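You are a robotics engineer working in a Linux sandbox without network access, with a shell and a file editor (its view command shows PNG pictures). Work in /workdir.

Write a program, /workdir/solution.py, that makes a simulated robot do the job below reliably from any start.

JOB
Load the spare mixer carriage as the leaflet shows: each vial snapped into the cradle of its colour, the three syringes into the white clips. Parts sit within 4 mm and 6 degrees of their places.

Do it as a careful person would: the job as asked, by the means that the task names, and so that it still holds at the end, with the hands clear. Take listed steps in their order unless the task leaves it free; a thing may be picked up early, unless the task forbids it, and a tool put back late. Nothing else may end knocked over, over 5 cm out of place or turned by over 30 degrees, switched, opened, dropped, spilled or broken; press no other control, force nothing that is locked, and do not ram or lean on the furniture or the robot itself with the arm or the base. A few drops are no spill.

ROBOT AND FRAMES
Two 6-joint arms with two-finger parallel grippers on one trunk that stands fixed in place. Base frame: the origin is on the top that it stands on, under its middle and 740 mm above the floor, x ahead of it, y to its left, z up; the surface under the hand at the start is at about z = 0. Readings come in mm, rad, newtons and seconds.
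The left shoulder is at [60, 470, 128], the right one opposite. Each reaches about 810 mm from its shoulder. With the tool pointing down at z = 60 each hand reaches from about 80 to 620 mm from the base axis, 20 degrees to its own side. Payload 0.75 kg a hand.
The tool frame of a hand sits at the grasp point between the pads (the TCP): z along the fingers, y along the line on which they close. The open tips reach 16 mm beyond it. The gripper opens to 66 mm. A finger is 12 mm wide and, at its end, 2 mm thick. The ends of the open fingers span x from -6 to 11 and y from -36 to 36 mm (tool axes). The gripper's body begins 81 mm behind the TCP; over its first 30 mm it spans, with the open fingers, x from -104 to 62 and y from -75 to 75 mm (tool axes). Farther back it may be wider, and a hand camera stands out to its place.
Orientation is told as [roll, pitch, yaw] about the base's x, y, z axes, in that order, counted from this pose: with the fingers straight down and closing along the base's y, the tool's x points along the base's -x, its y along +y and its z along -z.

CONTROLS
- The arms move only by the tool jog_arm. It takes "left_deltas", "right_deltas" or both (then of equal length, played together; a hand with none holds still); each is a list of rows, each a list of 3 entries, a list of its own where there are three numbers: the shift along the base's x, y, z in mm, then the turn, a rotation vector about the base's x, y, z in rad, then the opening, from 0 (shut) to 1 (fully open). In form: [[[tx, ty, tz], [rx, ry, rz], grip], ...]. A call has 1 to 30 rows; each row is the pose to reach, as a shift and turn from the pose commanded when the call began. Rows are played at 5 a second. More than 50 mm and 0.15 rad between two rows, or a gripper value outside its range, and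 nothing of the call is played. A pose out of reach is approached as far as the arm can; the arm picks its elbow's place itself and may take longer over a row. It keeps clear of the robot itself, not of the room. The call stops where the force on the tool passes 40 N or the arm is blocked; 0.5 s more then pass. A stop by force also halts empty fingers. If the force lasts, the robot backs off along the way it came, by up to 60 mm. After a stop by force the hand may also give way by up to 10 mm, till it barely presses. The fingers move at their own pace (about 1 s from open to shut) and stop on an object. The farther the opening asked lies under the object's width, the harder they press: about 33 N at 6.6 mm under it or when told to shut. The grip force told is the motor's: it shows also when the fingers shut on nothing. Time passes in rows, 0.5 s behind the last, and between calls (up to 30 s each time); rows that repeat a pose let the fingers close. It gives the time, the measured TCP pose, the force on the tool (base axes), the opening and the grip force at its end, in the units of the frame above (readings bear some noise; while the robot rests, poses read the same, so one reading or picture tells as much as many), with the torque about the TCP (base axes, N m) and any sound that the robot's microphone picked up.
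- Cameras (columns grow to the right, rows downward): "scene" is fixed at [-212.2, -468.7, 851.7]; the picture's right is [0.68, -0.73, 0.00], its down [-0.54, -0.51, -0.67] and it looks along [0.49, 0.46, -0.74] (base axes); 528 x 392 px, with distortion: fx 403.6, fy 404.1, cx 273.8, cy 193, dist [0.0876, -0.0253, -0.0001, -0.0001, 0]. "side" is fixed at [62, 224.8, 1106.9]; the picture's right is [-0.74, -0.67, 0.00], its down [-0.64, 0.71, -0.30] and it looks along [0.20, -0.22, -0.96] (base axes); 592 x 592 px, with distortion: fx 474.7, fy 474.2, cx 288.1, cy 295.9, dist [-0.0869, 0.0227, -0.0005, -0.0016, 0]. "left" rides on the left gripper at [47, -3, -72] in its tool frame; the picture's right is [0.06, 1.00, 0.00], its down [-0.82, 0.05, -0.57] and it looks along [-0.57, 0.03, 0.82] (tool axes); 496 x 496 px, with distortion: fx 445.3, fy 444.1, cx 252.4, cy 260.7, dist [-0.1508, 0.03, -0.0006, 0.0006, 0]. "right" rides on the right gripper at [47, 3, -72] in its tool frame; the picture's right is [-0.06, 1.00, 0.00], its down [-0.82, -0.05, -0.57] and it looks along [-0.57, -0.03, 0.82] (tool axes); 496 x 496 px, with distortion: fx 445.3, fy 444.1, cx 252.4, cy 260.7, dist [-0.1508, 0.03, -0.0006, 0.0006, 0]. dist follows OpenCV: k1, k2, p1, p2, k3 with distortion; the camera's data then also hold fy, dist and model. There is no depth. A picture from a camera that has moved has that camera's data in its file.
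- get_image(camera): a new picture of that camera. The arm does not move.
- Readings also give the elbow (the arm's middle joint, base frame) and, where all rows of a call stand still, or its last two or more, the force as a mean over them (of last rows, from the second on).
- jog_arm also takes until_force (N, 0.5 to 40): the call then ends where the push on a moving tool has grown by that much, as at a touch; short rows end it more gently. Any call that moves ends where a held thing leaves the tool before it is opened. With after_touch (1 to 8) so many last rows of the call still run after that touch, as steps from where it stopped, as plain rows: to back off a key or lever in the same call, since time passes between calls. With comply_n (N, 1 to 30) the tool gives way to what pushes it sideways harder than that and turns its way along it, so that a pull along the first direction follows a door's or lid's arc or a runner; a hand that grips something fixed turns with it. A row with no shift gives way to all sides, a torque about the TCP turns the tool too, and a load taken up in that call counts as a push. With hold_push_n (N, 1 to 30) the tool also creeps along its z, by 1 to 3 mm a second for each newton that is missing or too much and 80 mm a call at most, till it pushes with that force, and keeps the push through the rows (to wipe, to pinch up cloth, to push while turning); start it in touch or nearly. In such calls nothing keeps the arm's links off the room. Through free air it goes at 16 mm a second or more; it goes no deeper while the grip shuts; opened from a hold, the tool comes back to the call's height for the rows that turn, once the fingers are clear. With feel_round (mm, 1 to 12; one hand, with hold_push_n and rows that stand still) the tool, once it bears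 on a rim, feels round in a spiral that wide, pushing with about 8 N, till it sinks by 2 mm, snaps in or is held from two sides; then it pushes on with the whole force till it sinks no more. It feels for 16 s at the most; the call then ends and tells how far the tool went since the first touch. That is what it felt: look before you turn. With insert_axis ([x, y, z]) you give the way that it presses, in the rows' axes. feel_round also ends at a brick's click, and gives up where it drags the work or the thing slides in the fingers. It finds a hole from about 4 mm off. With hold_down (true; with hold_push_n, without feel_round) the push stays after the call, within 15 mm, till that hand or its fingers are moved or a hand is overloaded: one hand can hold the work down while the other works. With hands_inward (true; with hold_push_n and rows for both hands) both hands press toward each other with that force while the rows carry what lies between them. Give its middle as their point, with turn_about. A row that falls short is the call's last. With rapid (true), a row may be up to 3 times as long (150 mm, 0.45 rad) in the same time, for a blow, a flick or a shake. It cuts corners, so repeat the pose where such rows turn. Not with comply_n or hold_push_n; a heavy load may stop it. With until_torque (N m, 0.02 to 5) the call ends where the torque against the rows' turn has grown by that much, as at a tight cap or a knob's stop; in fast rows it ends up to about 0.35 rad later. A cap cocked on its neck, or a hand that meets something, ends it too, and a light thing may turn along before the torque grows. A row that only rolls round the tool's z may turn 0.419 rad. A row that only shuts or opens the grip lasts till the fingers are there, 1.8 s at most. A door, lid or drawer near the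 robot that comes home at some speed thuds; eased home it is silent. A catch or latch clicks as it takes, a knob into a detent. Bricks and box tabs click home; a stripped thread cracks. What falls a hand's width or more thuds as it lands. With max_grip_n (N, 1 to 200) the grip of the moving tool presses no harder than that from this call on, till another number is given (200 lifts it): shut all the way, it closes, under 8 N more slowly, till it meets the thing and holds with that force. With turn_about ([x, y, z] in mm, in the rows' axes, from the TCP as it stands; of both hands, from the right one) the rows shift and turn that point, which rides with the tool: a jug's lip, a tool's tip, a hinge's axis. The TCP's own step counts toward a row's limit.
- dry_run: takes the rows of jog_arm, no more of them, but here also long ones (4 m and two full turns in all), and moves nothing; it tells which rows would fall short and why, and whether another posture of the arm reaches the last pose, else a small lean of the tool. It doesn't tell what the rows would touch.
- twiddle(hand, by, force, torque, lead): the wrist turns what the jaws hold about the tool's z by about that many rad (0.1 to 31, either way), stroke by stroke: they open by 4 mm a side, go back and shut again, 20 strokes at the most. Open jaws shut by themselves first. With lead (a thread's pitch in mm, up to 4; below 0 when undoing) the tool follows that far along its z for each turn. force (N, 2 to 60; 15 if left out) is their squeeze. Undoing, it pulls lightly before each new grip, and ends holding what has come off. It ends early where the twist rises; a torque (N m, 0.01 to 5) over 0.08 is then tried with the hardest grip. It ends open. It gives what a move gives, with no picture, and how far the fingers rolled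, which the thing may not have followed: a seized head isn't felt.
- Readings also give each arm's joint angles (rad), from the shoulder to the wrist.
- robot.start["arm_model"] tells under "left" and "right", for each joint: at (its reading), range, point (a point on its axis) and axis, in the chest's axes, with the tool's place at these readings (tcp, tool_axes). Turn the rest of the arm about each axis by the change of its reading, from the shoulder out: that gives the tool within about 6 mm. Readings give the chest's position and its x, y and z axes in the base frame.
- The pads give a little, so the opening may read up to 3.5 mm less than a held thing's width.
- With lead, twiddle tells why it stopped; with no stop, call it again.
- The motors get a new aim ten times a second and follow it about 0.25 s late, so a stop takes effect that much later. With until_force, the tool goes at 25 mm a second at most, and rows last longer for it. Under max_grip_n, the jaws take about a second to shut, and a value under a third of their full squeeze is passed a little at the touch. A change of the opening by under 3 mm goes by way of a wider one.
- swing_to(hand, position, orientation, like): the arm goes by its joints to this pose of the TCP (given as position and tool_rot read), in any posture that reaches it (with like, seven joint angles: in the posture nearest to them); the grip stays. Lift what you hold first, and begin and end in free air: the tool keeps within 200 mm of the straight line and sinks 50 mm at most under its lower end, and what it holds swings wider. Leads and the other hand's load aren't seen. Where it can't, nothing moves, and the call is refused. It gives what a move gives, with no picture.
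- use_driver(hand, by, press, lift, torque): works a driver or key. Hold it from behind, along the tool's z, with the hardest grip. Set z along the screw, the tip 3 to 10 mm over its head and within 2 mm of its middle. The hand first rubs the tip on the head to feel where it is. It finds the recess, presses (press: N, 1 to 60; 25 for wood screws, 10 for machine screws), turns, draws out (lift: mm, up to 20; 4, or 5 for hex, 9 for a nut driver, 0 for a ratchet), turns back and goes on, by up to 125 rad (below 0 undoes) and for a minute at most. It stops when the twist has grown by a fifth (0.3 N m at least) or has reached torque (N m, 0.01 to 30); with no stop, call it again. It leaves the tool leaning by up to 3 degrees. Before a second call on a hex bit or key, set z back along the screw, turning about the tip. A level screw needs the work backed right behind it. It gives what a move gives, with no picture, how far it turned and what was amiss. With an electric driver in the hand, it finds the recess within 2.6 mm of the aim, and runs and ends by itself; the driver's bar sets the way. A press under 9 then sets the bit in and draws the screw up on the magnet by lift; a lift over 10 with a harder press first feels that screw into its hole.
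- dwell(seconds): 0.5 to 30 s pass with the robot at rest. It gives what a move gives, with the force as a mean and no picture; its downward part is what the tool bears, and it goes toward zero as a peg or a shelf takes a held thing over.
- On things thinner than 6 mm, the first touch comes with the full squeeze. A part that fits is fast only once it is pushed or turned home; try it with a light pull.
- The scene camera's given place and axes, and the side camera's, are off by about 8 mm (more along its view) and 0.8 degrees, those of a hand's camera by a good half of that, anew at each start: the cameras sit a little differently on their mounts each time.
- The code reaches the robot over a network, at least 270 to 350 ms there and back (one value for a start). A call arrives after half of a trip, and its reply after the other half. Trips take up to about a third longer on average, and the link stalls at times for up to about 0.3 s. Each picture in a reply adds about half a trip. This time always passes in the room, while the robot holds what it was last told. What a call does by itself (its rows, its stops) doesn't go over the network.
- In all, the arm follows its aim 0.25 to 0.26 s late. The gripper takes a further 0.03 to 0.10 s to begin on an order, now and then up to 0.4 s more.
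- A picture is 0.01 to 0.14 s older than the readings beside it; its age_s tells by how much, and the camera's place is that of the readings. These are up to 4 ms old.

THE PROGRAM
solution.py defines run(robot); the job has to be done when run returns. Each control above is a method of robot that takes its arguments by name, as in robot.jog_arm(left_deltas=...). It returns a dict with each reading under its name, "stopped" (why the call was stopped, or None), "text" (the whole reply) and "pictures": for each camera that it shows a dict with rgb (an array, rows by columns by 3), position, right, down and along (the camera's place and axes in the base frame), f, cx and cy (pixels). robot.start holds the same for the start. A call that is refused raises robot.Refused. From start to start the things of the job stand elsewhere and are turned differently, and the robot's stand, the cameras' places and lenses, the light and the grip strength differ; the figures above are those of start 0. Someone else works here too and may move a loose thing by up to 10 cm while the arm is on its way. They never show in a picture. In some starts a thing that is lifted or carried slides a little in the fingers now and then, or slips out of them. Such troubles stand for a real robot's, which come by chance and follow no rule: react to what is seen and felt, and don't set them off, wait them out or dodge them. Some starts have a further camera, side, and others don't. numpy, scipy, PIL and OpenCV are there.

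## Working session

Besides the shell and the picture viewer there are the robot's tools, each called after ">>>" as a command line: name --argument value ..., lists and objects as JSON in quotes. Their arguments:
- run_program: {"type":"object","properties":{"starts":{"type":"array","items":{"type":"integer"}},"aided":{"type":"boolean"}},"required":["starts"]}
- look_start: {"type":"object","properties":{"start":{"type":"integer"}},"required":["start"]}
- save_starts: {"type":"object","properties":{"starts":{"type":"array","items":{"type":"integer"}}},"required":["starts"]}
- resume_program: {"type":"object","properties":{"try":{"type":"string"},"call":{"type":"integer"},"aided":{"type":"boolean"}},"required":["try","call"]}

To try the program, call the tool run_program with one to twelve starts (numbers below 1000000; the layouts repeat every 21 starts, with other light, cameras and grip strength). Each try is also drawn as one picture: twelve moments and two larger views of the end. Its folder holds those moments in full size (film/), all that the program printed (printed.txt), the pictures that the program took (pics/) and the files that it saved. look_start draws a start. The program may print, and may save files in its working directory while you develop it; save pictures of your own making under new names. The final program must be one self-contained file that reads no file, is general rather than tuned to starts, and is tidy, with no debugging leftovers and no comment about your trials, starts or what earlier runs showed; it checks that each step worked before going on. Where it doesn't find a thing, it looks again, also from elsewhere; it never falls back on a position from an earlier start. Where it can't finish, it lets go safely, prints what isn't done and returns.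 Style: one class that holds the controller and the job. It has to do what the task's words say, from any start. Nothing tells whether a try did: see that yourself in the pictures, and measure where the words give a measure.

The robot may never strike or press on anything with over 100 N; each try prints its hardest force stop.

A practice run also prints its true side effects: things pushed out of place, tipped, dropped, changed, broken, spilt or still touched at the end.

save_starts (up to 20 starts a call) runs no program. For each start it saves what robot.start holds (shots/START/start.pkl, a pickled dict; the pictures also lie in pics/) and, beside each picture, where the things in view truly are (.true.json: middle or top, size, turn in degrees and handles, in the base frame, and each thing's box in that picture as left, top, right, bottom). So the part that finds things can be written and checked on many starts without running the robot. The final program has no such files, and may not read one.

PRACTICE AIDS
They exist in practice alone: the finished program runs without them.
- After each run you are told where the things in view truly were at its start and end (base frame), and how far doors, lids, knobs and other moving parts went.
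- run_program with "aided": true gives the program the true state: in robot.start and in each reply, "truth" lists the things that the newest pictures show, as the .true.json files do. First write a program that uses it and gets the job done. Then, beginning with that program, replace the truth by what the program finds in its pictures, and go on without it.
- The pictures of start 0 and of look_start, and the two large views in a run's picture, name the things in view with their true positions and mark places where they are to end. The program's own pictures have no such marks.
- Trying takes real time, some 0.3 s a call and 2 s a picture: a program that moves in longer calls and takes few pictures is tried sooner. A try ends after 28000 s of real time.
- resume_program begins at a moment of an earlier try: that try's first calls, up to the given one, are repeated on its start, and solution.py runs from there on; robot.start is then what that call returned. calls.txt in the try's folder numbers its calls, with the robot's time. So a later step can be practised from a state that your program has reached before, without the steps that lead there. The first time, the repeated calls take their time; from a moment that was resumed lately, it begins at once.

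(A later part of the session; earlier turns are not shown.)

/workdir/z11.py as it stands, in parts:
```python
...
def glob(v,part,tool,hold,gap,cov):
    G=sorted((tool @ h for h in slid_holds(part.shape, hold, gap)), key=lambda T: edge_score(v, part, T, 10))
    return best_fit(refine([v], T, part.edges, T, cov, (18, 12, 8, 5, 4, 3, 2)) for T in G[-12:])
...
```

>>> run_program --starts '[90210,137,512,7777,31415,271828,161803,999983,654321,20264,88888,424243]'

```text
start 90210: the program ran to its end; ended at 912 s after 390 calls; force stops 0; side effects: none; picture: runs/036_start90210/film.png
truly, at the start (base frame, mm): green-capped vial middle [566.0, 407.0, 55.0], turned -67.0 degrees; yellow-capped vial middle [459.0, 245.0, 55.0], turned 61.0 degrees; red-capped vial middle [462.0, 156.0, 55.0], turned -7.0 degrees; blue-capped vial middle [200.0, 260.0, 55.0], turned 75.0 degrees; diluent syringe middle [497.0, -297.0, 9.0], turned -81.0 degrees; diluent syringe middle [295.0, -335.0, 9.0], turned -67.0 degrees; diluent syringe middle [517.0, -426.0, 9.0], turned -53.0 degrees; green cradle right clip middle [416.0, 106.0, 82.0], turned to -0.0 degrees (shut 0.0, open 14.0); carriage first clip right jaw middle [353.0, -174.0, 68.0], turned to -0.0 degrees (shut 0.0, open 14.0); carriage second clip left jaw middle [353.0, -204.0, 68.0], turned to -0.0 degrees (shut 0.0, open 14.0); green cradle left clip middle [416.0, 160.0, 82.0], turned to -0.0 degrees (shut 0.0, open 14.0); carriage first clip left jaw middle [353.0, -154.0, 68.0], turned to -0.0 degrees (shut 0.0, open 14.0); yellow cradle left clip middle [416.0, 83.0, 82.0], turned to -0.0 degrees (shut 0.0, open 14.0); carriage second clip right jaw middle [353.0, -224.0, 68.0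], turned to -0.0 degrees (shut 0.0, open 14.0); carriage third clip left jaw middle [353.0, -254.0, 68.0], turned to -0.0 degrees (shut 0.0, open 14.0); carriage third clip right jaw middle [353.0, -274.0, 68.0], turned to -0.0 degrees (shut 0.0, open 14.0)
truly, at the end (base frame, mm): green-capped vial middle [377.0, 133.0, 74.0], turned -90.0 degrees; yellow-capped vial middle [377.0, 56.0, 74.0], turned -90.0 degrees; red-capped vial middle [377.0, -21.0, 74.0], turned 90.0 degrees; blue-capped vial middle [377.0, -98.0, 75.0], turned -90.0 degrees; diluent syringe middle [384.0, -164.0, 71.0], turned -90.0 degrees; diluent syringe middle [384.0, -264.0, 71.0], turned -90.0 degrees; diluent syringe middle [385.0, -214.0, 71.0], turned -90.0 degrees; carriage third clip left jaw middle [353.0, -254.0, 68.0], turned to -0.0 degrees (shut 0.0, open 14.0); carriage second clip left jaw middle [353.0, -204.0, 68.0], turned to -0.0 degrees (shut 0.0, open 14.0)
truly, parts that move: green cradle right clip turns from 0 (shut) to 14 (open) degrees: -0 at the start, -0 to 3.5 on the way, -0 at the end; carriage first clip right jaw turns from 0 (shut) to 14 (open) degrees: -0 at the start, -0 to 0.3 on the way, -0 at the end; carriage second clip left jaw turns from 0 (shut) to 14 (open) degrees: -0 at the start, -0 to 1.8 on the way, -0 at the end; green cradle left clip turns from 0 (shut) to 14 (open) degrees: -0 at the start, -0 to 4.4 on the way, -0 at the end; carriage first clip left jaw turns from 0 (shut) to 14 (open) degrees: -0 at the start, -0 to -0 on the way, -0 at the end; yellow cradle left clip turns from 0 (shut) to 14 (open) degrees: -0 at the start, -0 to 5.9 on the way, -0 at the end; carriage second clip right jaw turns from 0 (shut) to 14 (open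) degrees: -0 at the start, -0 to 0.1 on the way, -0 at the end; carriage third clip left jaw turns from 0 (shut) to 14 (open) degrees: -0 at the start, -0 to 2.1 on the way, -0 at the end
The carriage is loaded.

start 137: the program ran to its end; ended at 752 s after 332 calls; force stops 0; side effects: none; picture: runs/036_start137/film.png
truly, at the start (base frame, mm): green-capped vial middle [242.0, 335.0, 55.0], turned -110.0 degrees; yellow-capped vial middle [507.0, 197.0, 55.0], turned -96.0 degrees; red-capped vial middle [495.0, 75.0, 55.0], turned 23.0 degrees; blue-capped vial middle [278.0, -44.0, 55.0], turned 129.0 degrees; diluent syringe middle [348.0, -263.0, 9.0], turned -79.0 degrees; diluent syringe middle [331.0, -348.0, 9.0], turned -104.0 degrees; diluent syringe middle [374.0, -464.0, 9.0], turned -83.0 degrees; red cradle left clip middle [416.0, 56.0, 82.0], turned to -0.0 degrees (shut 0.0, open 14.0); yellow cradle right clip middle [416.0, 79.0, 82.0], turned to -0.0 degrees (shut 0.0, open 14.0); carriage third clip right jaw middle [353.0, -224.0, 68.0], turned to -0.0 degrees (shut 0.0, open 14.0); carriage third clip left jaw middle [353.0, -204.0, 68.0], turned to -0.0 degrees (shut 0.0, open 14.0); red cradle right clip middle [416.0, 2.0, 82.0], turned to -0.0 degrees (shut 0.0, open 14.0); yellow cradle left clip middle [416.0, 133.0, 82.0], turned to -0.0 degrees (shut 0.0, open 14.0); carriage second clip right jaw middle [353.0, -174.0, 68.0], turned to -0.0 degrees (shut 0.0, open 14.0); carriage second clip left jaw middle [353.0, -154.0, 68.0], turned to -0.0 degrees (shut 0.0, open 14.0); blue cradle left clip middle [416.0, -21.0, 82.0], turned to -0.0 degrees (shut 0.0, open 14.0)
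truly, at the end (base frame, mm): green-capped vial middle [377.0, 183.0, 75.0], turned 90.0 degrees; yellow-capped vial middle [376.0, 106.0, 74.0], turned -90.0 degrees; red-capped vial middle [376.0, 29.0, 74.0], turned -90.0 degrees; blue-capped vial middle [376.0, -48.0, 75.0], turned -90.0 degrees; diluent syringe middle [385.0, -214.0, 71.0], turned -90.0 degrees; diluent syringe middle [386.0, -114.0, 71.0], turned -90.0 degrees; diluent syringe middle [385.0, -164.0, 71.0], turned -90.0 degrees; carriage third clip left jaw middle [353.0, -204.0, 68.0], turned to -0.0 degrees (shut 0.0, open 14.0); green cradle left clip middle [416.0, 210.0, 82.0], turned to -0.0 degrees (shut 0.0, open 14.0)
truly, parts that move: red cradle left clip turns from 0 (shut) to 14 (open) degrees: -0 at the start, -0 to 6.1 on the way, -0 at the end; yellow cradle right clip turns from 0 (shut) to 14 (open) degrees: -0 at the start, -0 to 3.1 on the way, -0 at the end; carriage third clip right jaw turns from 0 (shut) to 14 (open) degrees: -0 at the start, -0 to 2.4 on the way, -0 at the end; carriage third clip left jaw turns from 0 (shut) to 14 (open) degrees: -0 at the start, -0 to 0.6 on the way, -0 at the end; red cradle right clip turns from 0 (shut) to 14 (open) degrees: -0 at the start, -0 to 4.4 on the way, -0 at the end; yellow cradle left clip turns from 0 (shut) to 14 (open) degrees: -0 at the start, -0 to 5.8 on the way, -0 at the end; carriage second clip right jaw turns from 0 (shut) to 14 (open) degrees: -0 at the start, -0 to -0 on the way, -0 at the end; carriage second clip left jaw turns from 0 (shut) to 14 (open) degrees: -0 at the start, -0 to 2.2 on the way, -0 at the end
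The carriage is loaded.

start 512: the program ran to its end; ended at 752 s after 319 calls; force stops 0; side effects: none; picture: runs/036_start512/film.png
truly, at the start (base frame, mm): green-capped vial middle [361.0, 386.0, 55.0], turned 121.0 degrees; yellow-capped vial middle [101.0, 259.0, 55.0], turned -179.0 degrees; red-capped vial middle [120.0, 149.0, 55.0], turned 142.0 degrees; blue-capped vial middle [212.0, 391.0, 55.0], turned -154.0 degrees; diluent syringe middle [105.0, -210.0, 9.0], turned -59.0 degrees; diluent syringe middle [343.0, -341.0, 9.0], turned -74.0 degrees; diluent syringe middle [244.0, -460.0, 9.0], turned -81.0 degrees; yellow cradle right clip middle [266.0, 79.0, 82.0], turned to -0.0 degrees (shut 0.0, open 14.0); yellow cradle left clip middle [266.0, 133.0, 82.0], turned to -0.0 degrees (shut 0.0, open 14.0); red cradle left clip middle [266.0, 56.0, 82.0], turned to -0.0 degrees (shut 0.0, open 14.0); green cradle right clip middle [266.0, 156.0, 82.0], turned to -0.0 degrees (shut 0.0, open 14.0); blue cradle right clip middle [266.0, -75.0, 82.0], turned to -0.0 degrees (shut 0.0, open 14.0); red cradle right clip middle [266.0, 2.0, 82.0], turned to -0.0 degrees (shut 0.0, open 14.0); green cradle left clip middle [266.0, 210.0, 82.0], turned to -0.0 degrees (shut 0.0, open 14.0); blue cradle left clip middle [266.0, -21.0, 82.0], turned to -0.0 degrees (shut 0.0, open 14.0); carriage second clip left jaw middle [203.0, -154.0, 68.0], turned to -0.0 degrees (shut 0.0, open 14.0)
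truly, at the end (base frame, mm): green-capped vial middle [227.0, 183.0, 74.0], turned 90.0 degrees; yellow-capped vial middle [227.0, 106.0, 75.0], turned 90.0 degrees; red-capped vial middle [227.0, 29.0, 74.0], turned -90.0 degrees; blue-capped vial middle [227.0, -48.0, 75.0], turned -90.0 degrees; diluent syringe middle [234.0, -114.0, 71.0], turned -90.0 degrees; diluent syringe middle [235.0, -164.0, 71.0], turned -90.0 degrees; diluent syringe middle [236.0, -214.0, 71.0], turned -90.0 degrees; carriage third clip right jaw middle [203.0, -224.0, 68.0], turned to -0.0 degrees (shut 0.0, open 14.0); green cradle left clip middle [266.0, 210.0, 82.0], turned to -0.0 degrees (shut 0.0, open 14.0)
truly, parts that move: yellow cradle right clip turns from 0 (shut) to 14 (open) degrees: -0 at the start, -0 to 5.2 on the way, -0 at the end; yellow cradle left clip turns from 0 (shut) to 14 (open) degrees: -0 at the start, -0 to 4.8 on the way, -0 at the end; red cradle left clip turns from 0 (shut) to 14 (open) degrees: -0 at the start, -0 to 4.4 on the way, -0 at the end; green cradle right clip turns from 0 (shut) to 14 (open) degrees: -0 at the start, -0 to 4.8 on the way, -0 at the end; blue cradle right clip turns from 0 (shut) to 14 (open) degrees: -0 at the start, -0 to 7 on the way, -0 at the end; red cradle right clip turns from 0 (shut) to 14 (open) degrees: -0 at the start, -0 to 3.5 on the way, -0 at the end; green cradle left clip turns from 0 (shut) to 14 (open) degrees: -0 at the start, -0 to 4.2 on the way, -0 at the end; blue cradle left clip turns from 0 (shut) to 14 (open) degrees: -0 at the start, -0 to 6.8 on the way, -0 at the end
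The carriage is loaded.

start 7777: the program ran to its end; ended at 707 s after 317 calls; force stops 0; side effects: none; picture: runs/036_start7777/film.png
truly, at the start (base frame, mm): green-capped vial middle [161.0, 176.0, 55.0], turned -44.0 degrees; yellow-capped vial middle [336.0, 368.0, 55.0], turned -97.0 degrees; red-capped vial middle [476.0, 146.0, 55.0], turned 17.0 degrees; blue-capped vial middle [302.0, 442.0, 55.0], turned -108.0 degrees; diluent syringe middle [260.0, -278.0, 9.0], turned -75.0 degrees; diluent syringe middle [436.0, -313.0, 9.0], turned -112.0 degrees; diluent syringe middle [285.0, -410.0, 9.0], turned -77.0 degrees; carriage third clip right jaw middle [303.0, -224.0, 68.0], turned to -0.0 degrees (shut 0.0, open 14.0); carriage third clip left jaw middle [303.0, -204.0, 68.0], turned to -0.0 degrees (shut 0.0, open 14.0); carriage second clip right jaw middle [303.0, -174.0, 68.0], turned to -0.0 degrees (shut 0.0, open 14.0); carriage second clip left jaw middle [303.0, -154.0, 68.0], turned to -0.0 degrees (shut 0.0, open 14.0); carriage first clip right jaw middle [303.0, -124.0, 68.0], turned to -0.0 degrees (shut 0.0, open 14.0); carriage first clip left jaw middle [303.0, -104.0, 68.0], turned to -0.0 degrees (shut 0.0, open 14.0); blue cradle right clip middle [366.0, -75.0, 82.0], turned to -0.0 degrees (shut 0.0, open 14.0); blue cradle left clip middle [366.0, -21.0, 82.0], turned to -0.0 degrees (shut 0.0, open 14.0); red cradle right clip middle [366.0, 2.0, 82.0], turned to -0.0 degrees (shut 0.0, open 14.0)
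truly, at the end (base frame, mm): green-capped vial middle [327.0, 183.0, 74.0], turned 90.0 degrees; yellow-capped vial middle [327.0, 106.0, 74.0], turned 90.0 degrees; red-capped vial middle [327.0, 29.0, 75.0], turned -90.0 degrees; blue-capped vial middle [324.0, -48.0, 74.0], turned 90.0 degrees; diluent syringe middle [335.0, -214.0, 71.0], turned -90.0 degrees; diluent syringe middle [336.0, -114.0, 71.0], turned -90.0 degrees; diluent syringe middle [335.0, -164.0, 71.0], turned -90.0 degrees; green cradle left clip middle [366.0, 210.0, 82.0], turned to -0.0 degrees (shut 0.0, open 14.0)
truly, parts that move: carriage third clip right jaw turns from 0 (shut) to 14 (open) degrees: -0 at the start, -0 to 0.8 on the way, -0 at the end; carriage third clip left jaw turns from 0 (shut) to 14 (open) degrees: -0 at the start, -0 to 4.5 on the way, -0 at the end; carriage second clip right jaw turns from 0 (shut) to 14 (open) degrees: -0 at the start, -0 to 0.4 on the way, -0 at the end; carriage second clip left jaw turns from 0 (shut) to 14 (open) degrees: -0 at the start, -0 to -0 on the way, -0 at the end; carriage first clip right jaw turns from 0 (shut) to 14 (open) degrees: -0 at the start, -0 to -0 on the way, -0 at the end; carriage first clip left jaw turns from 0 (shut) to 14 (open) degrees: -0 at the start, -0 to -0 on the way, -0 at the end; blue cradle right clip turns from 0 (shut) to 14 (open) degrees: -0 at the start, -0 to 5.5 on the way, -0 at the end; blue cradle left clip turns from 0 (shut) to 14 (open) degrees: -0 at the start, -0 to 7 on the way, -0 at the end
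The carriage is loaded.

start 31415: the program ran to its end; ended at 709 s after 305 calls; force stops 0; side effects: none; picture: runs/036_start31415/film.png
truly, at the start (base frame, mm): green-capped vial middle [268.0, 620.0, 55.0], turned 163.0 degrees; yellow-capped vial middle [403.0, 342.0, 55.0], turned 55.0 degrees; red-capped vial middle [408.0, 87.0, 55.0], turned 87.0 degrees; blue-capped vial middle [405.0, 493.0, 55.0], turned 3.0 degrees; diluent syringe middle [312.0, -194.0, 9.0], turned -88.0 degrees; diluent syringe middle [242.0, -254.0, 9.0], turned -83.0 degrees; diluent syringe middle [314.0, -334.0, 9.0], turned -83.0 degrees; green cradle right clip middle [316.0, 256.0, 82.0], turned to -0.0 degrees (shut 0.0, open 14.0); yellow cradle left clip middle [316.0, 233.0, 82.0], turned to -0.0 degrees (shut 0.0, open 14.0); green cradle left clip middle [316.0, 310.0, 82.0], turned to -0.0 degrees (shut 0.0, open 14.0); yellow cradle right clip middle [316.0, 179.0, 82.0], turned to -0.0 degrees (shut 0.0, open 14.0); red cradle left clip middle [316.0, 156.0, 82.0], turned to -0.0 degrees (shut 0.0, open 14.0); blue cradle right clip middle [316.0, 25.0, 82.0], turned to -0.0 degrees (shut 0.0, open 14.0); carriage second clip right jaw middle [253.0, -74.0, 68.0], turned to -0.0 degrees (shut 0.0, open 14.0); carriage third clip left jaw middle [253.0, -104.0, 68.0], turned to -0.0 degrees (shut 0.0, open 14.0); carriage second clip left jaw middle [253.0, -54.0, 68.0], turned to -0.0 degrees (shut 0.0, open 14.0)
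truly, at the end (base frame, mm): green-capped vial middle [277.0, 283.0, 74.0], turned 90.0 degrees; yellow-capped vial middle [277.0, 206.0, 74.0], turned -89.0 degrees; red-capped vial middle [277.0, 129.0, 75.0], turned 90.0 degrees; blue-capped vial middle [277.0, 52.0, 74.0], turned -90.0 degrees; diluent syringe middle [285.0, -114.0, 71.0], turned -90.0 degrees; diluent syringe middle [285.0, -64.0, 71.0], turned -90.0 degrees; diluent syringe middle [286.0, -14.0, 71.0], turned -90.0 degrees; green cradle left clip middle [316.0, 310.0, 82.0], turned to -0.0 degrees (shut 0.0, open 14.0); green cradle right clip middle [316.0, 256.0, 82.0], turned to -0.0 degrees (shut 0.0, open 14.0); yellow cradle left clip middle [316.0, 233.0, 82.0], turned to -0.0 degrees (shut 0.0, open 14.0)
truly, parts that move: green cradle right clip turns from 0 (shut) to 14 (open) degrees: -0 at the start, -0 to 4.2 on the way, -0 at the end; yellow cradle left clip turns from 0 (shut) to 14 (open) degrees: -0 at the start, -0 to 5.1 on the way, -0 at the end; green cradle left clip turns from 0 (shut) to 14 (open) degrees: -0 at the start, -0 to 4.8 on the way, -0 at the end; yellow cradle right clip turns from 0 (shut) to 14 (open) degrees: -0 at the start, -0 to 3.5 on the way, 0.1 at the end; red cradle left clip turns from 0 (shut) to 14 (open) degrees: -0 at the start, -0 to 5.6 on the way, -0 at the end; blue cradle right clip turns from 0 (shut) to 14 (open) degrees: -0 at the start, -0 to 4.5 on the way, -0 at the end; carriage second clip right jaw turns from 0 (shut) to 14 (open) degrees: -0 at the start, -0 to 1.6 on the way, -0 at the end; carriage third clip left jaw turns from 0 (shut) to 14 (open) degrees: -0 at the start, -0 to 3.3 on the way, -0 at the end
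The carriage is loaded.

start 271828: the program ran to its end; ended at 795 s after 329 calls; force stops 0; side effects: none; picture: runs/036_start271828/film.png
truly, at the start (base frame, mm): green-capped vial middle [509.0, 300.0, 55.0], turned 53.0 degrees; yellow-capped vial middle [489.0, -117.0, 55.0], turned -96.0 degrees; red-capped vial middle [258.0, 251.0, 55.0], turned 160.0 degrees; blue-capped vial middle [387.0, 397.0, 55.0], turned -105.0 degrees; diluent syringe middle [273.0, -268.0, 9.0], turned -92.0 degrees; diluent syringe middle [357.0, -381.0, 9.0], turned -94.0 degrees; diluent syringe middle [371.0, -484.0, 9.0], turned -91.0 degrees; carriage third clip left jaw middle [353.0, -254.0, 68.0], turned to -0.0 degrees (shut 0.0, open 14.0); carriage second clip right jaw middle [353.0, -224.0, 68.0], turned to -0.0 degrees (shut 0.0, open 14.0); carriage third clip right jaw middle [353.0, -274.0, 68.0], turned to -0.0 degrees (shut 0.0, open 14.0); carriage second clip left jaw middle [353.0, -204.0, 68.0], turned to -0.0 degrees (shut 0.0, open 14.0); carriage first clip right jaw middle [353.0, -174.0, 68.0], turned to -0.0 degrees (shut 0.0, open 14.0); carriage first clip left jaw middle [353.0, -154.0, 68.0], turned to -0.0 degrees (shut 0.0, open 14.0); blue cradle right clip middle [416.0, -125.0, 82.0], turned to -0.0 degrees (shut 0.0, open 14.0); blue cradle left clip middle [416.0, -71.0, 82.0], turned to -0.0 degrees (shut 0.0, open 14.0); red cradle right clip middle [416.0, -48.0, 82.0], turned to -0.0 degrees (shut 0.0, open 14.0)
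truly, at the end (base frame, mm): green-capped vial middle [377.0, 133.0, 75.0], turned -90.0 degrees; yellow-capped vial middle [376.0, 56.0, 75.0], turned -90.0 degrees; red-capped vial middle [376.0, -21.0, 74.0], turned -90.0 degrees; blue-capped vial middle [376.0, -98.0, 75.0], turned 90.0 degrees; diluent syringe middle [384.0, -214.0, 71.0], turned -90.0 degrees; diluent syringe middle [385.0, -164.0, 71.0], turned -90.0 degrees; diluent syringe middle [385.0, -264.0, 71.0], turned -90.0 degrees; carriage third clip right jaw middle [353.0, -274.0, 68.0], turned to -0.0 degrees (shut 0.0, open 14.0); carriage second clip left jaw middle [353.0, -204.0, 68.0], turned to -0.0 degrees (shut 0.0, open 14.0)
truly, parts that move: carriage third clip left jaw turns from 0 (shut) to 14 (open) degrees: -0 at the start, -0 to 1.8 on the way, -0 at the end; carriage second clip right jaw turns from 0 (shut) to 14 (open) degrees: -0 at the start, -0 to 1.6 on the way, -0 at the end; carriage third clip right jaw turns from 0 (shut) to 14 (open) degrees: -0 at the start, -0 to 1.2 on the way, -0 at the end; carriage second clip left jaw turns from 0 (shut) to 14 (open) degrees: -0 at the start, -0 to 0.1 on the way, -0 at the end; carriage first clip right jaw turns from 0 (shut) to 14 (open) degrees: -0 at the start, -0 to 1.2 on the way, -0 at the end; carriage first clip left jaw turns from 0 (shut) to 14 (open) degrees: -0 at the start, -0 to -0 on the way, -0 at the end; blue cradle right clip turns from 0 (shut) to 14 (open) degrees: -0 at the start, -0 to 4.7 on the way, -0 at the end; blue cradle left clip turns from 0 (shut) to 14 (open) degrees: -0 at the start, -0 to 7 on the way, -0 at the end
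The carriage is loaded.

start 161803: the program ran to its end; ended at 776 s after 351 calls; force stops 0; side effects: none; picture: runs/036_start161803/film.png
truly, at the start (base frame, mm): green-capped vial middle [175.0, 224.0, 55.0], turned 98.0 degrees; yellow-capped vial middle [106.0, 1.0, 55.0], turned 148.0 degrees; red-capped vial middle [371.0, 348.0, 55.0], turned -17.0 degrees; blue-capped vial middle [217.0, 489.0, 55.0], turned -143.0 degrees; diluent syringe middle [215.0, -274.0, 9.0], turned -85.0 degrees; diluent syringe middle [383.0, -363.0, 9.0], turned -87.0 degrees; diluent syringe middle [256.0, -466.0, 9.0], turned -73.0 degrees; yellow cradle right clip middle [316.0, 79.0, 82.0], turned to -0.0 degrees (shut 0.0, open 14.0); red cradle left clip middle [316.0, 56.0, 82.0], turned to -0.0 degrees (shut 0.0, open 14.0); yellow cradle left clip middle [316.0, 133.0, 82.0], turned to -0.0 degrees (shut 0.0, open 14.0); green cradle right clip middle [316.0, 156.0, 82.0], turned to -0.0 degrees (shut 0.0, open 14.0); red cradle right clip middle [316.0, 2.0, 82.0], turned to -0.0 degrees (shut 0.0, open 14.0); blue cradle left clip middle [316.0, -21.0, 82.0], turned to -0.0 degrees (shut 0.0, open 14.0); green cradle left clip middle [316.0, 210.0, 82.0], turned to -0.0 degrees (shut 0.0, open 14.0); blue cradle right clip middle [316.0, -75.0, 82.0], turned to -0.0 degrees (shut 0.0, open 14.0); leaflet middle [581.0, -93.0, 133.0], turned -85.0 degrees
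truly, at the end (base frame, mm): green-capped vial middle [277.0, 183.0, 74.0], turned -90.0 degrees; yellow-capped vial middle [277.0, 106.0, 74.0], turned 90.0 degrees; red-capped vial middle [277.0, 29.0, 74.0], turned -90.0 degrees; blue-capped vial middle [277.0, -48.0, 74.0], turned -90.0 degrees; diluent syringe middle [286.0, -214.0, 71.0], turned -90.0 degrees; diluent syringe middle [284.0, -114.0, 71.0], turned -90.0 degrees; diluent syringe middle [284.0, -164.0, 71.0], turned -90.0 degrees; green cradle left clip middle [316.0, 210.0, 82.0], turned to -0.0 degrees (shut 0.0, open 14.0)
truly, parts that move: yellow cradle right clip turns from 0 (shut) to 14 (open) degrees: -0 at the start, -0 to 4.8 on the way, -0 at the end; red cradle left clip turns from 0 (shut) to 14 (open) degrees: -0 at the start, -0 to 4.5 on the way, -0 at the end; yellow cradle left clip turns from 0 (shut) to 14 (open) degrees: -0 at the start, -0 to 4 on the way, -0 at the end; green cradle right clip turns from 0 (shut) to 14 (open) degrees: -0 at the start, -0 to 4.5 on the way, -0 at the end; red cradle right clip turns from 0 (shut) to 14 (open) degrees: -0 at the start, -0 to 3.5 on the way, -0 at the end; blue cradle left clip turns from 0 (shut) to 14 (open) degrees: -0 at the start, -0 to 6.8 on the way, -0 at the end; green cradle left clip turns from 0 (shut) to 14 (open) degrees: -0 at the start, -0 to 5 on the way, -0 at the end; blue cradle right clip turns from 0 (shut) to 14 (open) degrees: -0 at the start, -0 to 5.6 on the way, -0 at the end
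The carriage is loaded.

start 999983: the program ran to its end; ended at 779 s after 342 calls; force stops 0; side effects: none; picture: runs/036_start999983/film.png
truly, at the start (base frame, mm): green-capped vial middle [245.0, 122.0, 55.0], turned -140.0 degrees; yellow-capped vial middle [151.0, 170.0, 55.0], turned 140.0 degrees; red-capped vial middle [551.0, 349.0, 55.0], turned 156.0 degrees; blue-capped vial middle [410.0, 252.0, 55.0], turned -113.0 degrees; diluent syringe middle [242.0, -280.0, 9.0], turned -94.0 degrees; diluent syringe middle [454.0, -288.0, 9.0], turned -95.0 degrees; diluent syringe middle [476.0, -444.0, 9.0], turned -112.0 degrees; yellow cradle right clip middle [366.0, 79.0, 82.0], turned to -0.0 degrees (shut 0.0, open 14.0); red cradle left clip middle [366.0, 56.0, 82.0], turned to -0.0 degrees (shut 0.0, open 14.0); yellow cradle left clip middle [366.0, 133.0, 82.0], turned to -0.0 degrees (shut 0.0, open 14.0); red cradle right clip middle [366.0, 2.0, 82.0], turned to -0.0 degrees (shut 0.0, open 14.0); green cradle right clip middle [366.0, 156.0, 82.0], turned to -0.0 degrees (shut 0.0, open 14.0); blue cradle left clip middle [366.0, -21.0, 82.0], turned to -0.0 degrees (shut 0.0, open 14.0); green cradle left clip middle [366.0, 210.0, 82.0], turned to -0.0 degrees (shut 0.0, open 14.0); blue cradle right clip middle [366.0, -75.0, 82.0], turned to -0.0 degrees (shut 0.0, open 14.0); carriage second clip right jaw middle [303.0, -174.0, 68.0], turned to -0.0 degrees (shut 0.0, open 14.0)
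truly, at the end (base frame, mm): green-capped vial middle [327.0, 183.0, 74.0], turned 90.0 degrees; yellow-capped vial middle [327.0, 106.0, 74.0], turned -90.0 degrees; red-capped vial middle [326.0, 29.0, 74.0], turned 90.0 degrees; blue-capped vial middle [326.0, -48.0, 74.0], turned -90.0 degrees; diluent syringe middle [335.0, -214.0, 71.0], turned -90.0 degrees; diluent syringe middle [334.0, -164.0, 71.0], turned -90.0 degrees; diluent syringe middle [334.0, -114.0, 71.0], turned -90.0 degrees; carriage third clip right jaw middle [303.0, -224.0, 68.0], turned to -0.0 degrees (shut 0.0, open 14.0); carriage third clip left jaw middle [303.0, -204.0, 68.0], turned to -0.0 degrees (shut 0.0, open 14.0); green cradle left clip middle [366.0, 210.0, 82.0], turned to -0.0 degrees (shut 0.0, open 14.0)
truly, parts that move: yellow cradle right clip turns from 0 (shut) to 14 (open) degrees: -0 at the start, -0 to 4.5 on the way, -0 at the end; red cradle left clip turns from 0 (shut) to 14 (open) degrees: -0 at the start, -0 to 5 on the way, -0 at the end; yellow cradle left clip turns from 0 (shut) to 14 (open) degrees: -0 at the start, -0 to 5 on the way, -0 at the end; red cradle right clip turns from 0 (shut) to 14 (open) degrees: -0 at the start, -0 to 7.4 on the way, -0 at the end; green cradle right clip turns from 0 (shut) to 14 (open) degrees: -0 at the start, -0 to 5.4 on the way, -0 at the end; blue cradle left clip turns from 0 (shut) to 14 (open) degrees: -0 at the start, -0 to 5.1 on the way, -0 at the end; green cradle left clip turns from 0 (shut) to 14 (open) degrees: -0 at the start, -0 to 2.9 on the way, -0 at the end; blue cradle right clip turns from 0 (shut) to 14 (open) degrees: -0 at the start, -0 to 2.7 on the way, -0 at the end
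The carriage is loaded.

start 654321: the program ran to its end; ended at 943 s after 399 calls; force stops 0; side effects: none; picture: runs/036_start654321/film.png
truly, at the start (base frame, mm): green-capped vial middle [430.0, 258.0, 55.0], turned 92.0 degrees; yellow-capped vial middle [266.0, 116.0, 55.0], turned 46.0 degrees; red-capped vial middle [582.0, 339.0, 55.0], turned -37.0 degrees; blue-capped vial middle [335.0, 365.0, 55.0], turned 108.0 degrees; diluent syringe middle [500.0, -369.0, 9.0], turned -95.0 degrees; diluent syringe middle [397.0, -439.0, 9.0], turned -99.0 degrees; diluent syringe middle [418.0, -566.0, 9.0], turned -113.0 degrees; green cradle left clip middle [416.0, 110.0, 82.0], turned to -0.0 degrees (shut 0.0, open 14.0); green cradle right clip middle [416.0, 56.0, 82.0], turned to -0.0 degrees (shut 0.0, open 14.0); yellow cradle left clip middle [416.0, 33.0, 82.0], turned to -0.0 degrees (shut 0.0, open 14.0); yellow cradle right clip middle [416.0, -21.0, 82.0], turned to -0.0 degrees (shut 0.0, open 14.0); red cradle left clip middle [416.0, -44.0, 82.0], turned to -0.0 degrees (shut 0.0, open 14.0); carriage first clip right jaw middle [353.0, -224.0, 68.0], turned to -0.0 degrees (shut 0.0, open 14.0); carriage first clip left jaw middle [353.0, -204.0, 68.0], turned to -0.0 degrees (shut 0.0, open 14.0); carriage second clip left jaw middle [353.0, -254.0, 68.0], turned to -0.0 degrees (shut 0.0, open 14.0); carriage second clip right jaw middle [353.0, -274.0, 68.0], turned to -0.0 degrees (shut 0.0, open 14.0)
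truly, at the end (base frame, mm): green-capped vial middle [377.0, 83.0, 75.0], turned 90.0 degrees; yellow-capped vial middle [376.0, 6.0, 74.0], turned -90.0 degrees; red-capped vial middle [377.0, -71.0, 75.0], turned -90.0 degrees; blue-capped vial middle [377.0, -148.0, 75.0], turned -90.0 degrees; diluent syringe middle [385.0, -214.0, 71.0], turned -90.0 degrees; diluent syringe middle [385.0, -264.0, 71.0], turned -90.0 degrees; diluent syringe middle [384.0, -314.0, 71.0], turned -90.0 degrees; carriage third clip left jaw middle [353.0, -304.0, 68.0], turned to -0.0 degrees (shut 0.0, open 14.0); carriage second clip left jaw middle [353.0, -254.0, 68.0], turned to -0.0 degrees (shut 0.0, open 14.0); carriage first clip left jaw middle [353.0, -204.0, 68.0], turned to -0.0 degrees (shut 0.0, open 14.0)
truly, parts that move: green cradle left clip turns from 0 (shut) to 14 (open) degrees: -0 at the start, -0 to 5.6 on the way, -0 at the end; green cradle right clip turns from 0 (shut) to 14 (open) degrees: -0 at the start, -0 to 4.4 on the way, -0 at the end; yellow cradle left clip turns from 0 (shut) to 14 (open) degrees: -0 at the start, -0 to 7.4 on the way, -0 at the end; yellow cradle right clip turns from 0 (shut) to 14 (open) degrees: -0 at the start, -0 to 3.9 on the way, -0 at the end; red cradle left clip turns from 0 (shut) to 14 (open) degrees: -0 at the start, -0 to 6.4 on the way, -0 at the end; carriage first clip right jaw turns from 0 (shut) to 14 (open) degrees: -0 at the start, -0 to 0.9 on the way, -0 at the end; carriage first clip left jaw turns from 0 (shut) to 14 (open) degrees: -0 at the start, -0 to 1.1 on the way, -0 at the end; carriage second clip left jaw turns from 0 (shut) to 14 (open) degrees: -0 at the start, -0 to 2 on the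 way, -0 at the end
The carriage is loaded.

start 20264: the program ran to its end; ended at 746 s after 322 calls; force stops 0; side effects: none; picture: runs/036_start20264/film.png
truly, at the start (base frame, mm): green-capped vial middle [268.0, 620.0, 55.0], turned 163.0 degrees; yellow-capped vial middle [403.0, 342.0, 55.0], turned 55.0 degrees; red-capped vial middle [408.0, 87.0, 55.0], turned 87.0 degrees; blue-capped vial middle [405.0, 493.0, 55.0], turned 3.0 degrees; diluent syringe middle [312.0, -194.0, 9.0], turned -88.0 degrees; diluent syringe middle [242.0, -254.0, 9.0], turned -83.0 degrees; diluent syringe middle [314.0, -334.0, 9.0], turned -83.0 degrees; yellow cradle right clip middle [316.0, 179.0, 82.0], turned to -0.0 degrees (shut 0.0, open 14.0); red cradle left clip middle [316.0, 156.0, 82.0], turned to -0.0 degrees (shut 0.0, open 14.0); yellow cradle left clip middle [316.0, 233.0, 82.0], turned to -0.0 degrees (shut 0.0, open 14.0); red cradle right clip middle [316.0, 102.0, 82.0], turned to -0.0 degrees (shut 0.0, open 14.0); green cradle right clip middle [316.0, 256.0, 82.0], turned to -0.0 degrees (shut 0.0, open 14.0); blue cradle left clip middle [316.0, 79.0, 82.0], turned to -0.0 degrees (shut 0.0, open 14.0); carriage second clip left jaw middle [253.0, -54.0, 68.0], turned to -0.0 degrees (shut 0.0, open 14.0); carriage second clip right jaw middle [253.0, -74.0, 68.0], turned to -0.0 degrees (shut 0.0, open 14.0); blue cradle right clip middle [316.0, 25.0, 82.0], turned to -0.0 degrees (shut 0.0, open 14.0)
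truly, at the end (base frame, mm): green-capped vial middle [277.0, 283.0, 74.0], turned 90.0 degrees; yellow-capped vial middle [277.0, 206.0, 74.0], turned -90.0 degrees; red-capped vial middle [277.0, 129.0, 75.0], turned 90.0 degrees; blue-capped vial middle [277.0, 52.0, 75.0], turned -90.0 degrees; diluent syringe middle [284.0, -114.0, 71.0], turned -91.0 degrees; diluent syringe middle [284.0, -64.0, 71.0], turned -90.0 degrees; diluent syringe middle [284.0, -14.0, 71.0], turned -90.0 degrees; green cradle left clip middle [316.0, 310.0, 82.0], turned to -0.0 degrees (shut 0.0, open 14.0); green cradle right clip middle [316.0, 256.0, 82.0], turned to -0.0 degrees (shut 0.0, open 14.0); yellow cradle left clip middle [316.0, 233.0, 82.0], turned to -0.0 degrees (shut 0.0, open 14.0)
truly, parts that move: yellow cradle right clip turns from 0 (shut) to 14 (open) degrees: -0 at the start, -0 to 4.5 on the way, -0 at the end; red cradle left clip turns from 0 (shut) to 14 (open) degrees: -0 at the start, -0 to 5.9 on the way, -0 at the end; yellow cradle left clip turns from 0 (shut) to 14 (open) degrees: -0 at the start, -0 to 4.9 on the way, -0 at the end; red cradle right clip turns from 0 (shut) to 14 (open) degrees: -0 at the start, -0 to 10.2 on the way, -0 at the end; green cradle right clip turns from 0 (shut) to 14 (open) degrees: -0 at the start, -0 to 5.4 on the way, -0 at the end; blue cradle left clip turns from 0 (shut) to 14 (open) degrees: -0 at the start, -0 to 5 on the way, -0 at the end; carriage second clip left jaw turns from 0 (shut) to 14 (open) degrees: -0 at the start, -0 to 1.7 on the way, -0 at the end; carriage second clip right jaw turns from 0 (shut) to 14 (open) degrees: -0 at the start, -0 to 1.1 on the way, -0 at the end
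The carriage is loaded.

start 88888: the program ran to its end; ended at 756 s after 329 calls; force stops 0; side effects: none; picture: runs/036_start88888/film.png
truly, at the start (base frame, mm): green-capped vial middle [494.0, 186.0, 55.0], turned -143.0 degrees; yellow-capped vial middle [205.0, -1.0, 55.0], turned -99.0 degrees; red-capped vial middle [292.0, 225.0, 55.0], turned -141.0 degrees; blue-capped vial middle [212.0, 101.0, 55.0], turned 116.0 degrees; diluent syringe middle [209.0, -368.0, 9.0], turned -110.0 degrees; diluent syringe middle [433.0, -444.0, 9.0], turned -113.0 degrees; diluent syringe middle [254.0, -472.0, 9.0], turned -95.0 degrees; carriage third clip right jaw middle [303.0, -324.0, 68.0], turned to -0.0 degrees (shut 0.0, open 14.0); carriage third clip left jaw middle [303.0, -304.0, 68.0], turned to -0.0 degrees (shut 0.0, open 14.0); carriage second clip right jaw middle [303.0, -274.0, 68.0], turned to -0.0 degrees (shut 0.0, open 14.0); carriage second clip left jaw middle [303.0, -254.0, 68.0], turned to -0.0 degrees (shut 0.0, open 14.0); carriage first clip right jaw middle [303.0, -224.0, 68.0], turned to -0.0 degrees (shut 0.0, open 14.0); blue cradle right clip middle [366.0, -175.0, 82.0], turned to -0.0 degrees (shut 0.0, open 14.0); carriage first clip left jaw middle [303.0, -204.0, 68.0], turned to -0.0 degrees (shut 0.0, open 14.0); blue cradle left clip middle [366.0, -121.0, 82.0], turned to -0.0 degrees (shut 0.0, open 14.0); red cradle right clip middle [366.0, -98.0, 82.0], turned to -0.0 degrees (shut 0.0, open 14.0)
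truly, at the end (base frame, mm): green-capped vial middle [327.0, 83.0, 74.0], turned 90.0 degrees; yellow-capped vial middle [327.0, 6.0, 74.0], turned 90.0 degrees; red-capped vial middle [327.0, -71.0, 74.0], turned 90.0 degrees; blue-capped vial middle [327.0, -148.0, 75.0], turned -90.0 degrees; diluent syringe middle [336.0, -264.0, 71.0], turned -90.0 degrees; diluent syringe middle [334.0, -214.0, 71.0], turned -90.0 degrees; diluent syringe middle [335.0, -314.0, 71.0], turned -90.0 degrees; carriage third clip right jaw middle [303.0, -324.0, 68.0], turned to -0.0 degrees (shut 0.0, open 14.0); carriage third clip left jaw middle [303.0, -304.0, 68.0], turned to -0.0 degrees (shut 0.0, open 14.0); carriage second clip right jaw middle [303.0, -274.0, 68.0], turned to -0.0 degrees (shut 0.0, open 14.0); carriage second clip left jaw middle [303.0, -254.0, 68.0], turned to -0.0 degrees (shut 0.0, open 14.0); carriage first clip right jaw middle [303.0, -224.0, 68.0], turned to -0.0 degrees (shut 0.0, open 14.0); carriage first clip left jaw middle [303.0, -204.0, 68.0], turned to -0.0 degrees (shut 0.0, open 14.0)
truly, parts that move: carriage third clip right jaw turns from 0 (shut) to 14 (open) degrees: -0 at the start, -0 to 1.8 on the way, -0 at the end; carriage third clip left jaw turns from 0 (shut) to 14 (open) degrees: -0 at the start, -0 to 1.1 on the way, -0 at the end; carriage second clip right jaw turns from 0 (shut) to 14 (open) degrees: -0 at the start, -0 to 1.7 on the way, -0 at the end; carriage second clip left jaw turns from 0 (shut) to 14 (open) degrees: -0 at the start, -0 to 0.7 on the way, -0 at the end; carriage first clip right jaw turns from 0 (shut) to 14 (open) degrees: -0 at the start, -0 to -0 on the way, -0 at the end; blue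 cradle right clip turns from 0 (shut) to 14 (open) degrees: -0 at the start, -0 to 5.9 on the way, -0 at the end; carriage first clip left jaw turns from 0 (shut) to 14 (open) degrees: -0 at the start, -0 to 1.9 on the way, -0 at the end; blue cradle left clip turns from 0 (shut) to 14 (open) degrees: -0 at the start, -0 to 5.9 on the way, -0 at the end
The carriage is loaded.

start 424243: the program ran to its end; ended at 795 s after 341 calls; force stops 0; side effects: none; picture: runs/036_start424243/film.png
truly, at the start (base frame, mm): green-capped vial middle [219.0, 178.0, 55.0], turned -176.0 degrees; yellow-capped vial middle [244.0, -58.0, 55.0], turned 8.0 degrees; red-capped vial middle [378.0, 211.0, 55.0], turned -95.0 degrees; blue-capped vial middle [435.0, -34.0, 55.0], turned 37.0 degrees; diluent syringe middle [266.0, -365.0, 9.0], turned -89.0 degrees; diluent syringe middle [292.0, -467.0, 9.0], turned -84.0 degrees; diluent syringe middle [245.0, -560.0, 9.0], turned -83.0 degrees; carriage third clip left jaw middle [303.0, -304.0, 68.0], turned to -0.0 degrees (shut 0.0, open 14.0); carriage second clip right jaw middle [303.0, -274.0, 68.0], turned to -0.0 degrees (shut 0.0, open 14.0); carriage third clip right jaw middle [303.0, -324.0, 68.0], turned to -0.0 degrees (shut 0.0, open 14.0); carriage second clip left jaw middle [303.0, -254.0, 68.0], turned to -0.0 degrees (shut 0.0, open 14.0); carriage first clip right jaw middle [303.0, -224.0, 68.0], turned to -0.0 degrees (shut 0.0, open 14.0); carriage first clip left jaw middle [303.0, -204.0, 68.0], turned to -0.0 degrees (shut 0.0, open 14.0); blue cradle right clip middle [366.0, -175.0, 82.0], turned to -0.0 degrees (shut 0.0, open 14.0); blue cradle left clip middle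 [366.0, -121.0, 82.0], turned to -0.0 degrees (shut 0.0, open 14.0); red cradle right clip middle [366.0, -98.0, 82.0], turned to -0.0 degrees (shut 0.0, open 14.0)
truly, at the end (base frame, mm): green-capped vial middle [327.0, 83.0, 75.0], turned 90.0 degrees; yellow-capped vial middle [327.0, 6.0, 74.0], turned -90.0 degrees; red-capped vial middle [327.0, -71.0, 74.0], turned -90.0 degrees; blue-capped vial middle [327.0, -148.0, 74.0], turned 90.0 degrees; diluent syringe middle [335.0, -314.0, 71.0], turned -90.0 degrees; diluent syringe middle [334.0, -264.0, 71.0], turned -90.0 degrees; diluent syringe middle [335.0, -214.0, 71.0], turned -90.0 degrees; carriage third clip right jaw middle [303.0, -324.0, 68.0], turned to -0.0 degrees (shut 0.0, open 14.0); carriage third clip left jaw middle [303.0, -304.0, 68.0], turned to -0.0 degrees (shut 0.0, open 14.0); carriage second clip right jaw middle [303.0, -274.0, 68.0], turned to -0.0 degrees (shut 0.0, open 14.0); carriage second clip left jaw middle [303.0, -254.0, 68.0], turned to -0.0 degrees (shut 0.0, open 14.0); carriage first clip right jaw middle [303.0, -224.0, 68.0], turned to -0.0 degrees (shut 0.0, open 14.0); carriage first clip left jaw middle [303.0, -204.0, 68.0], turned to -0.0 degrees (shut 0.0, open 14.0)
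truly, parts that move: carriage third clip left jaw turns from 0 (shut) to 14 (open) degrees: -0 at the start, -0 to 1.4 on the way, -0 at the end; carriage second clip right jaw turns from 0 (shut) to 14 (open) degrees: -0 at the start, -0 to 1.7 on the way, -0 at the end; carriage third clip right jaw turns from 0 (shut) to 14 (open) degrees: -0 at the start, -0 to 3.1 on the way, -0 at the end; carriage second clip left jaw turns from 0 (shut) to 14 (open) degrees: -0 at the start, -0 to 0.5 on the way, -0 at the end; carriage first clip right jaw turns from 0 (shut) to 14 (open) degrees: -0 at the start, -0 to 1.3 on the way, -0 at the end; carriage first clip left jaw turns from 0 (shut) to 14 (open) degrees: -0 at the start, -0 to 0.2 on the way, -0 at the end; blue cradle right clip turns from 0 (shut) to 14 (open) degrees: -0 at the start, -0 to 4.9 on the way, -0 at the end; blue cradle left clip turns from 0 (shut) to 14 (open) degrees: -0 at the start, -0 to 4.4 on the way, -0 at the end
The carriage is loaded.
```

```bash
cd /workdir; cmp solution.py keep_035.py && cmp solution.py runs/036_start137/solution.py && echo same; grep -n -E "open\(|pickle|truth|imwrite|\.save|TODO" solution.py; python3 - <<'E'
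import glob,cv2,numpy as np,os
rows=[]
for run in ('036_start90210','036_start654321'):
    f=sorted(glob.glob(f'runs/{run}/pics/*left*.png')+glob.glob(f'runs/{run}/pics/*right*.png'))[32:-7]
    ims=[]
    for x in f:
        im=cv2.resize(cv2.imread(x),(96,96),interpolation=cv2.INTER_AREA)
        cv2.putText(im,os.path.basename(x)[:5],(2,11),0,.4,(0,255,255),1); ims.append(im)
    while len(ims)%15: ims.append(np.zeros_like(ims[0]))
    rows+=[np.hstack(ims[i:i+15]) for i in range(0,len(ims),15)]+[np.full((10,96*15,3),255,np.uint8)]
cv2.imwrite('v/a.png',np.vstack(rows))
E
```

```text
same
```

View /workdir/v/a.png

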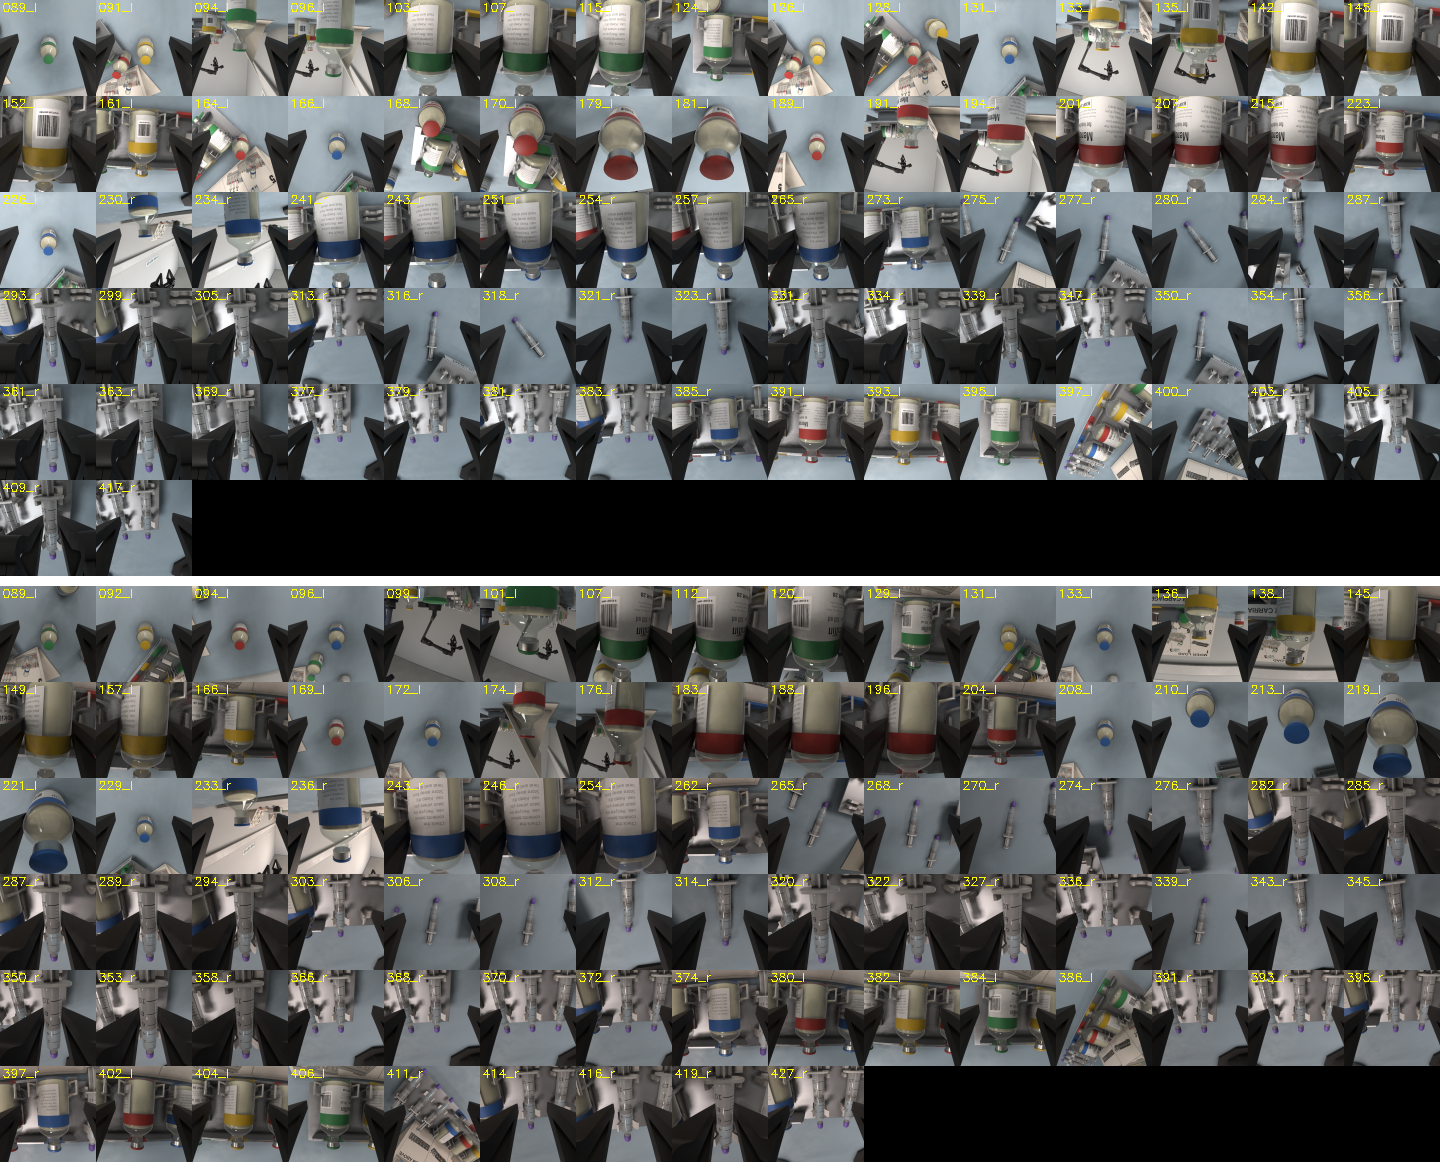

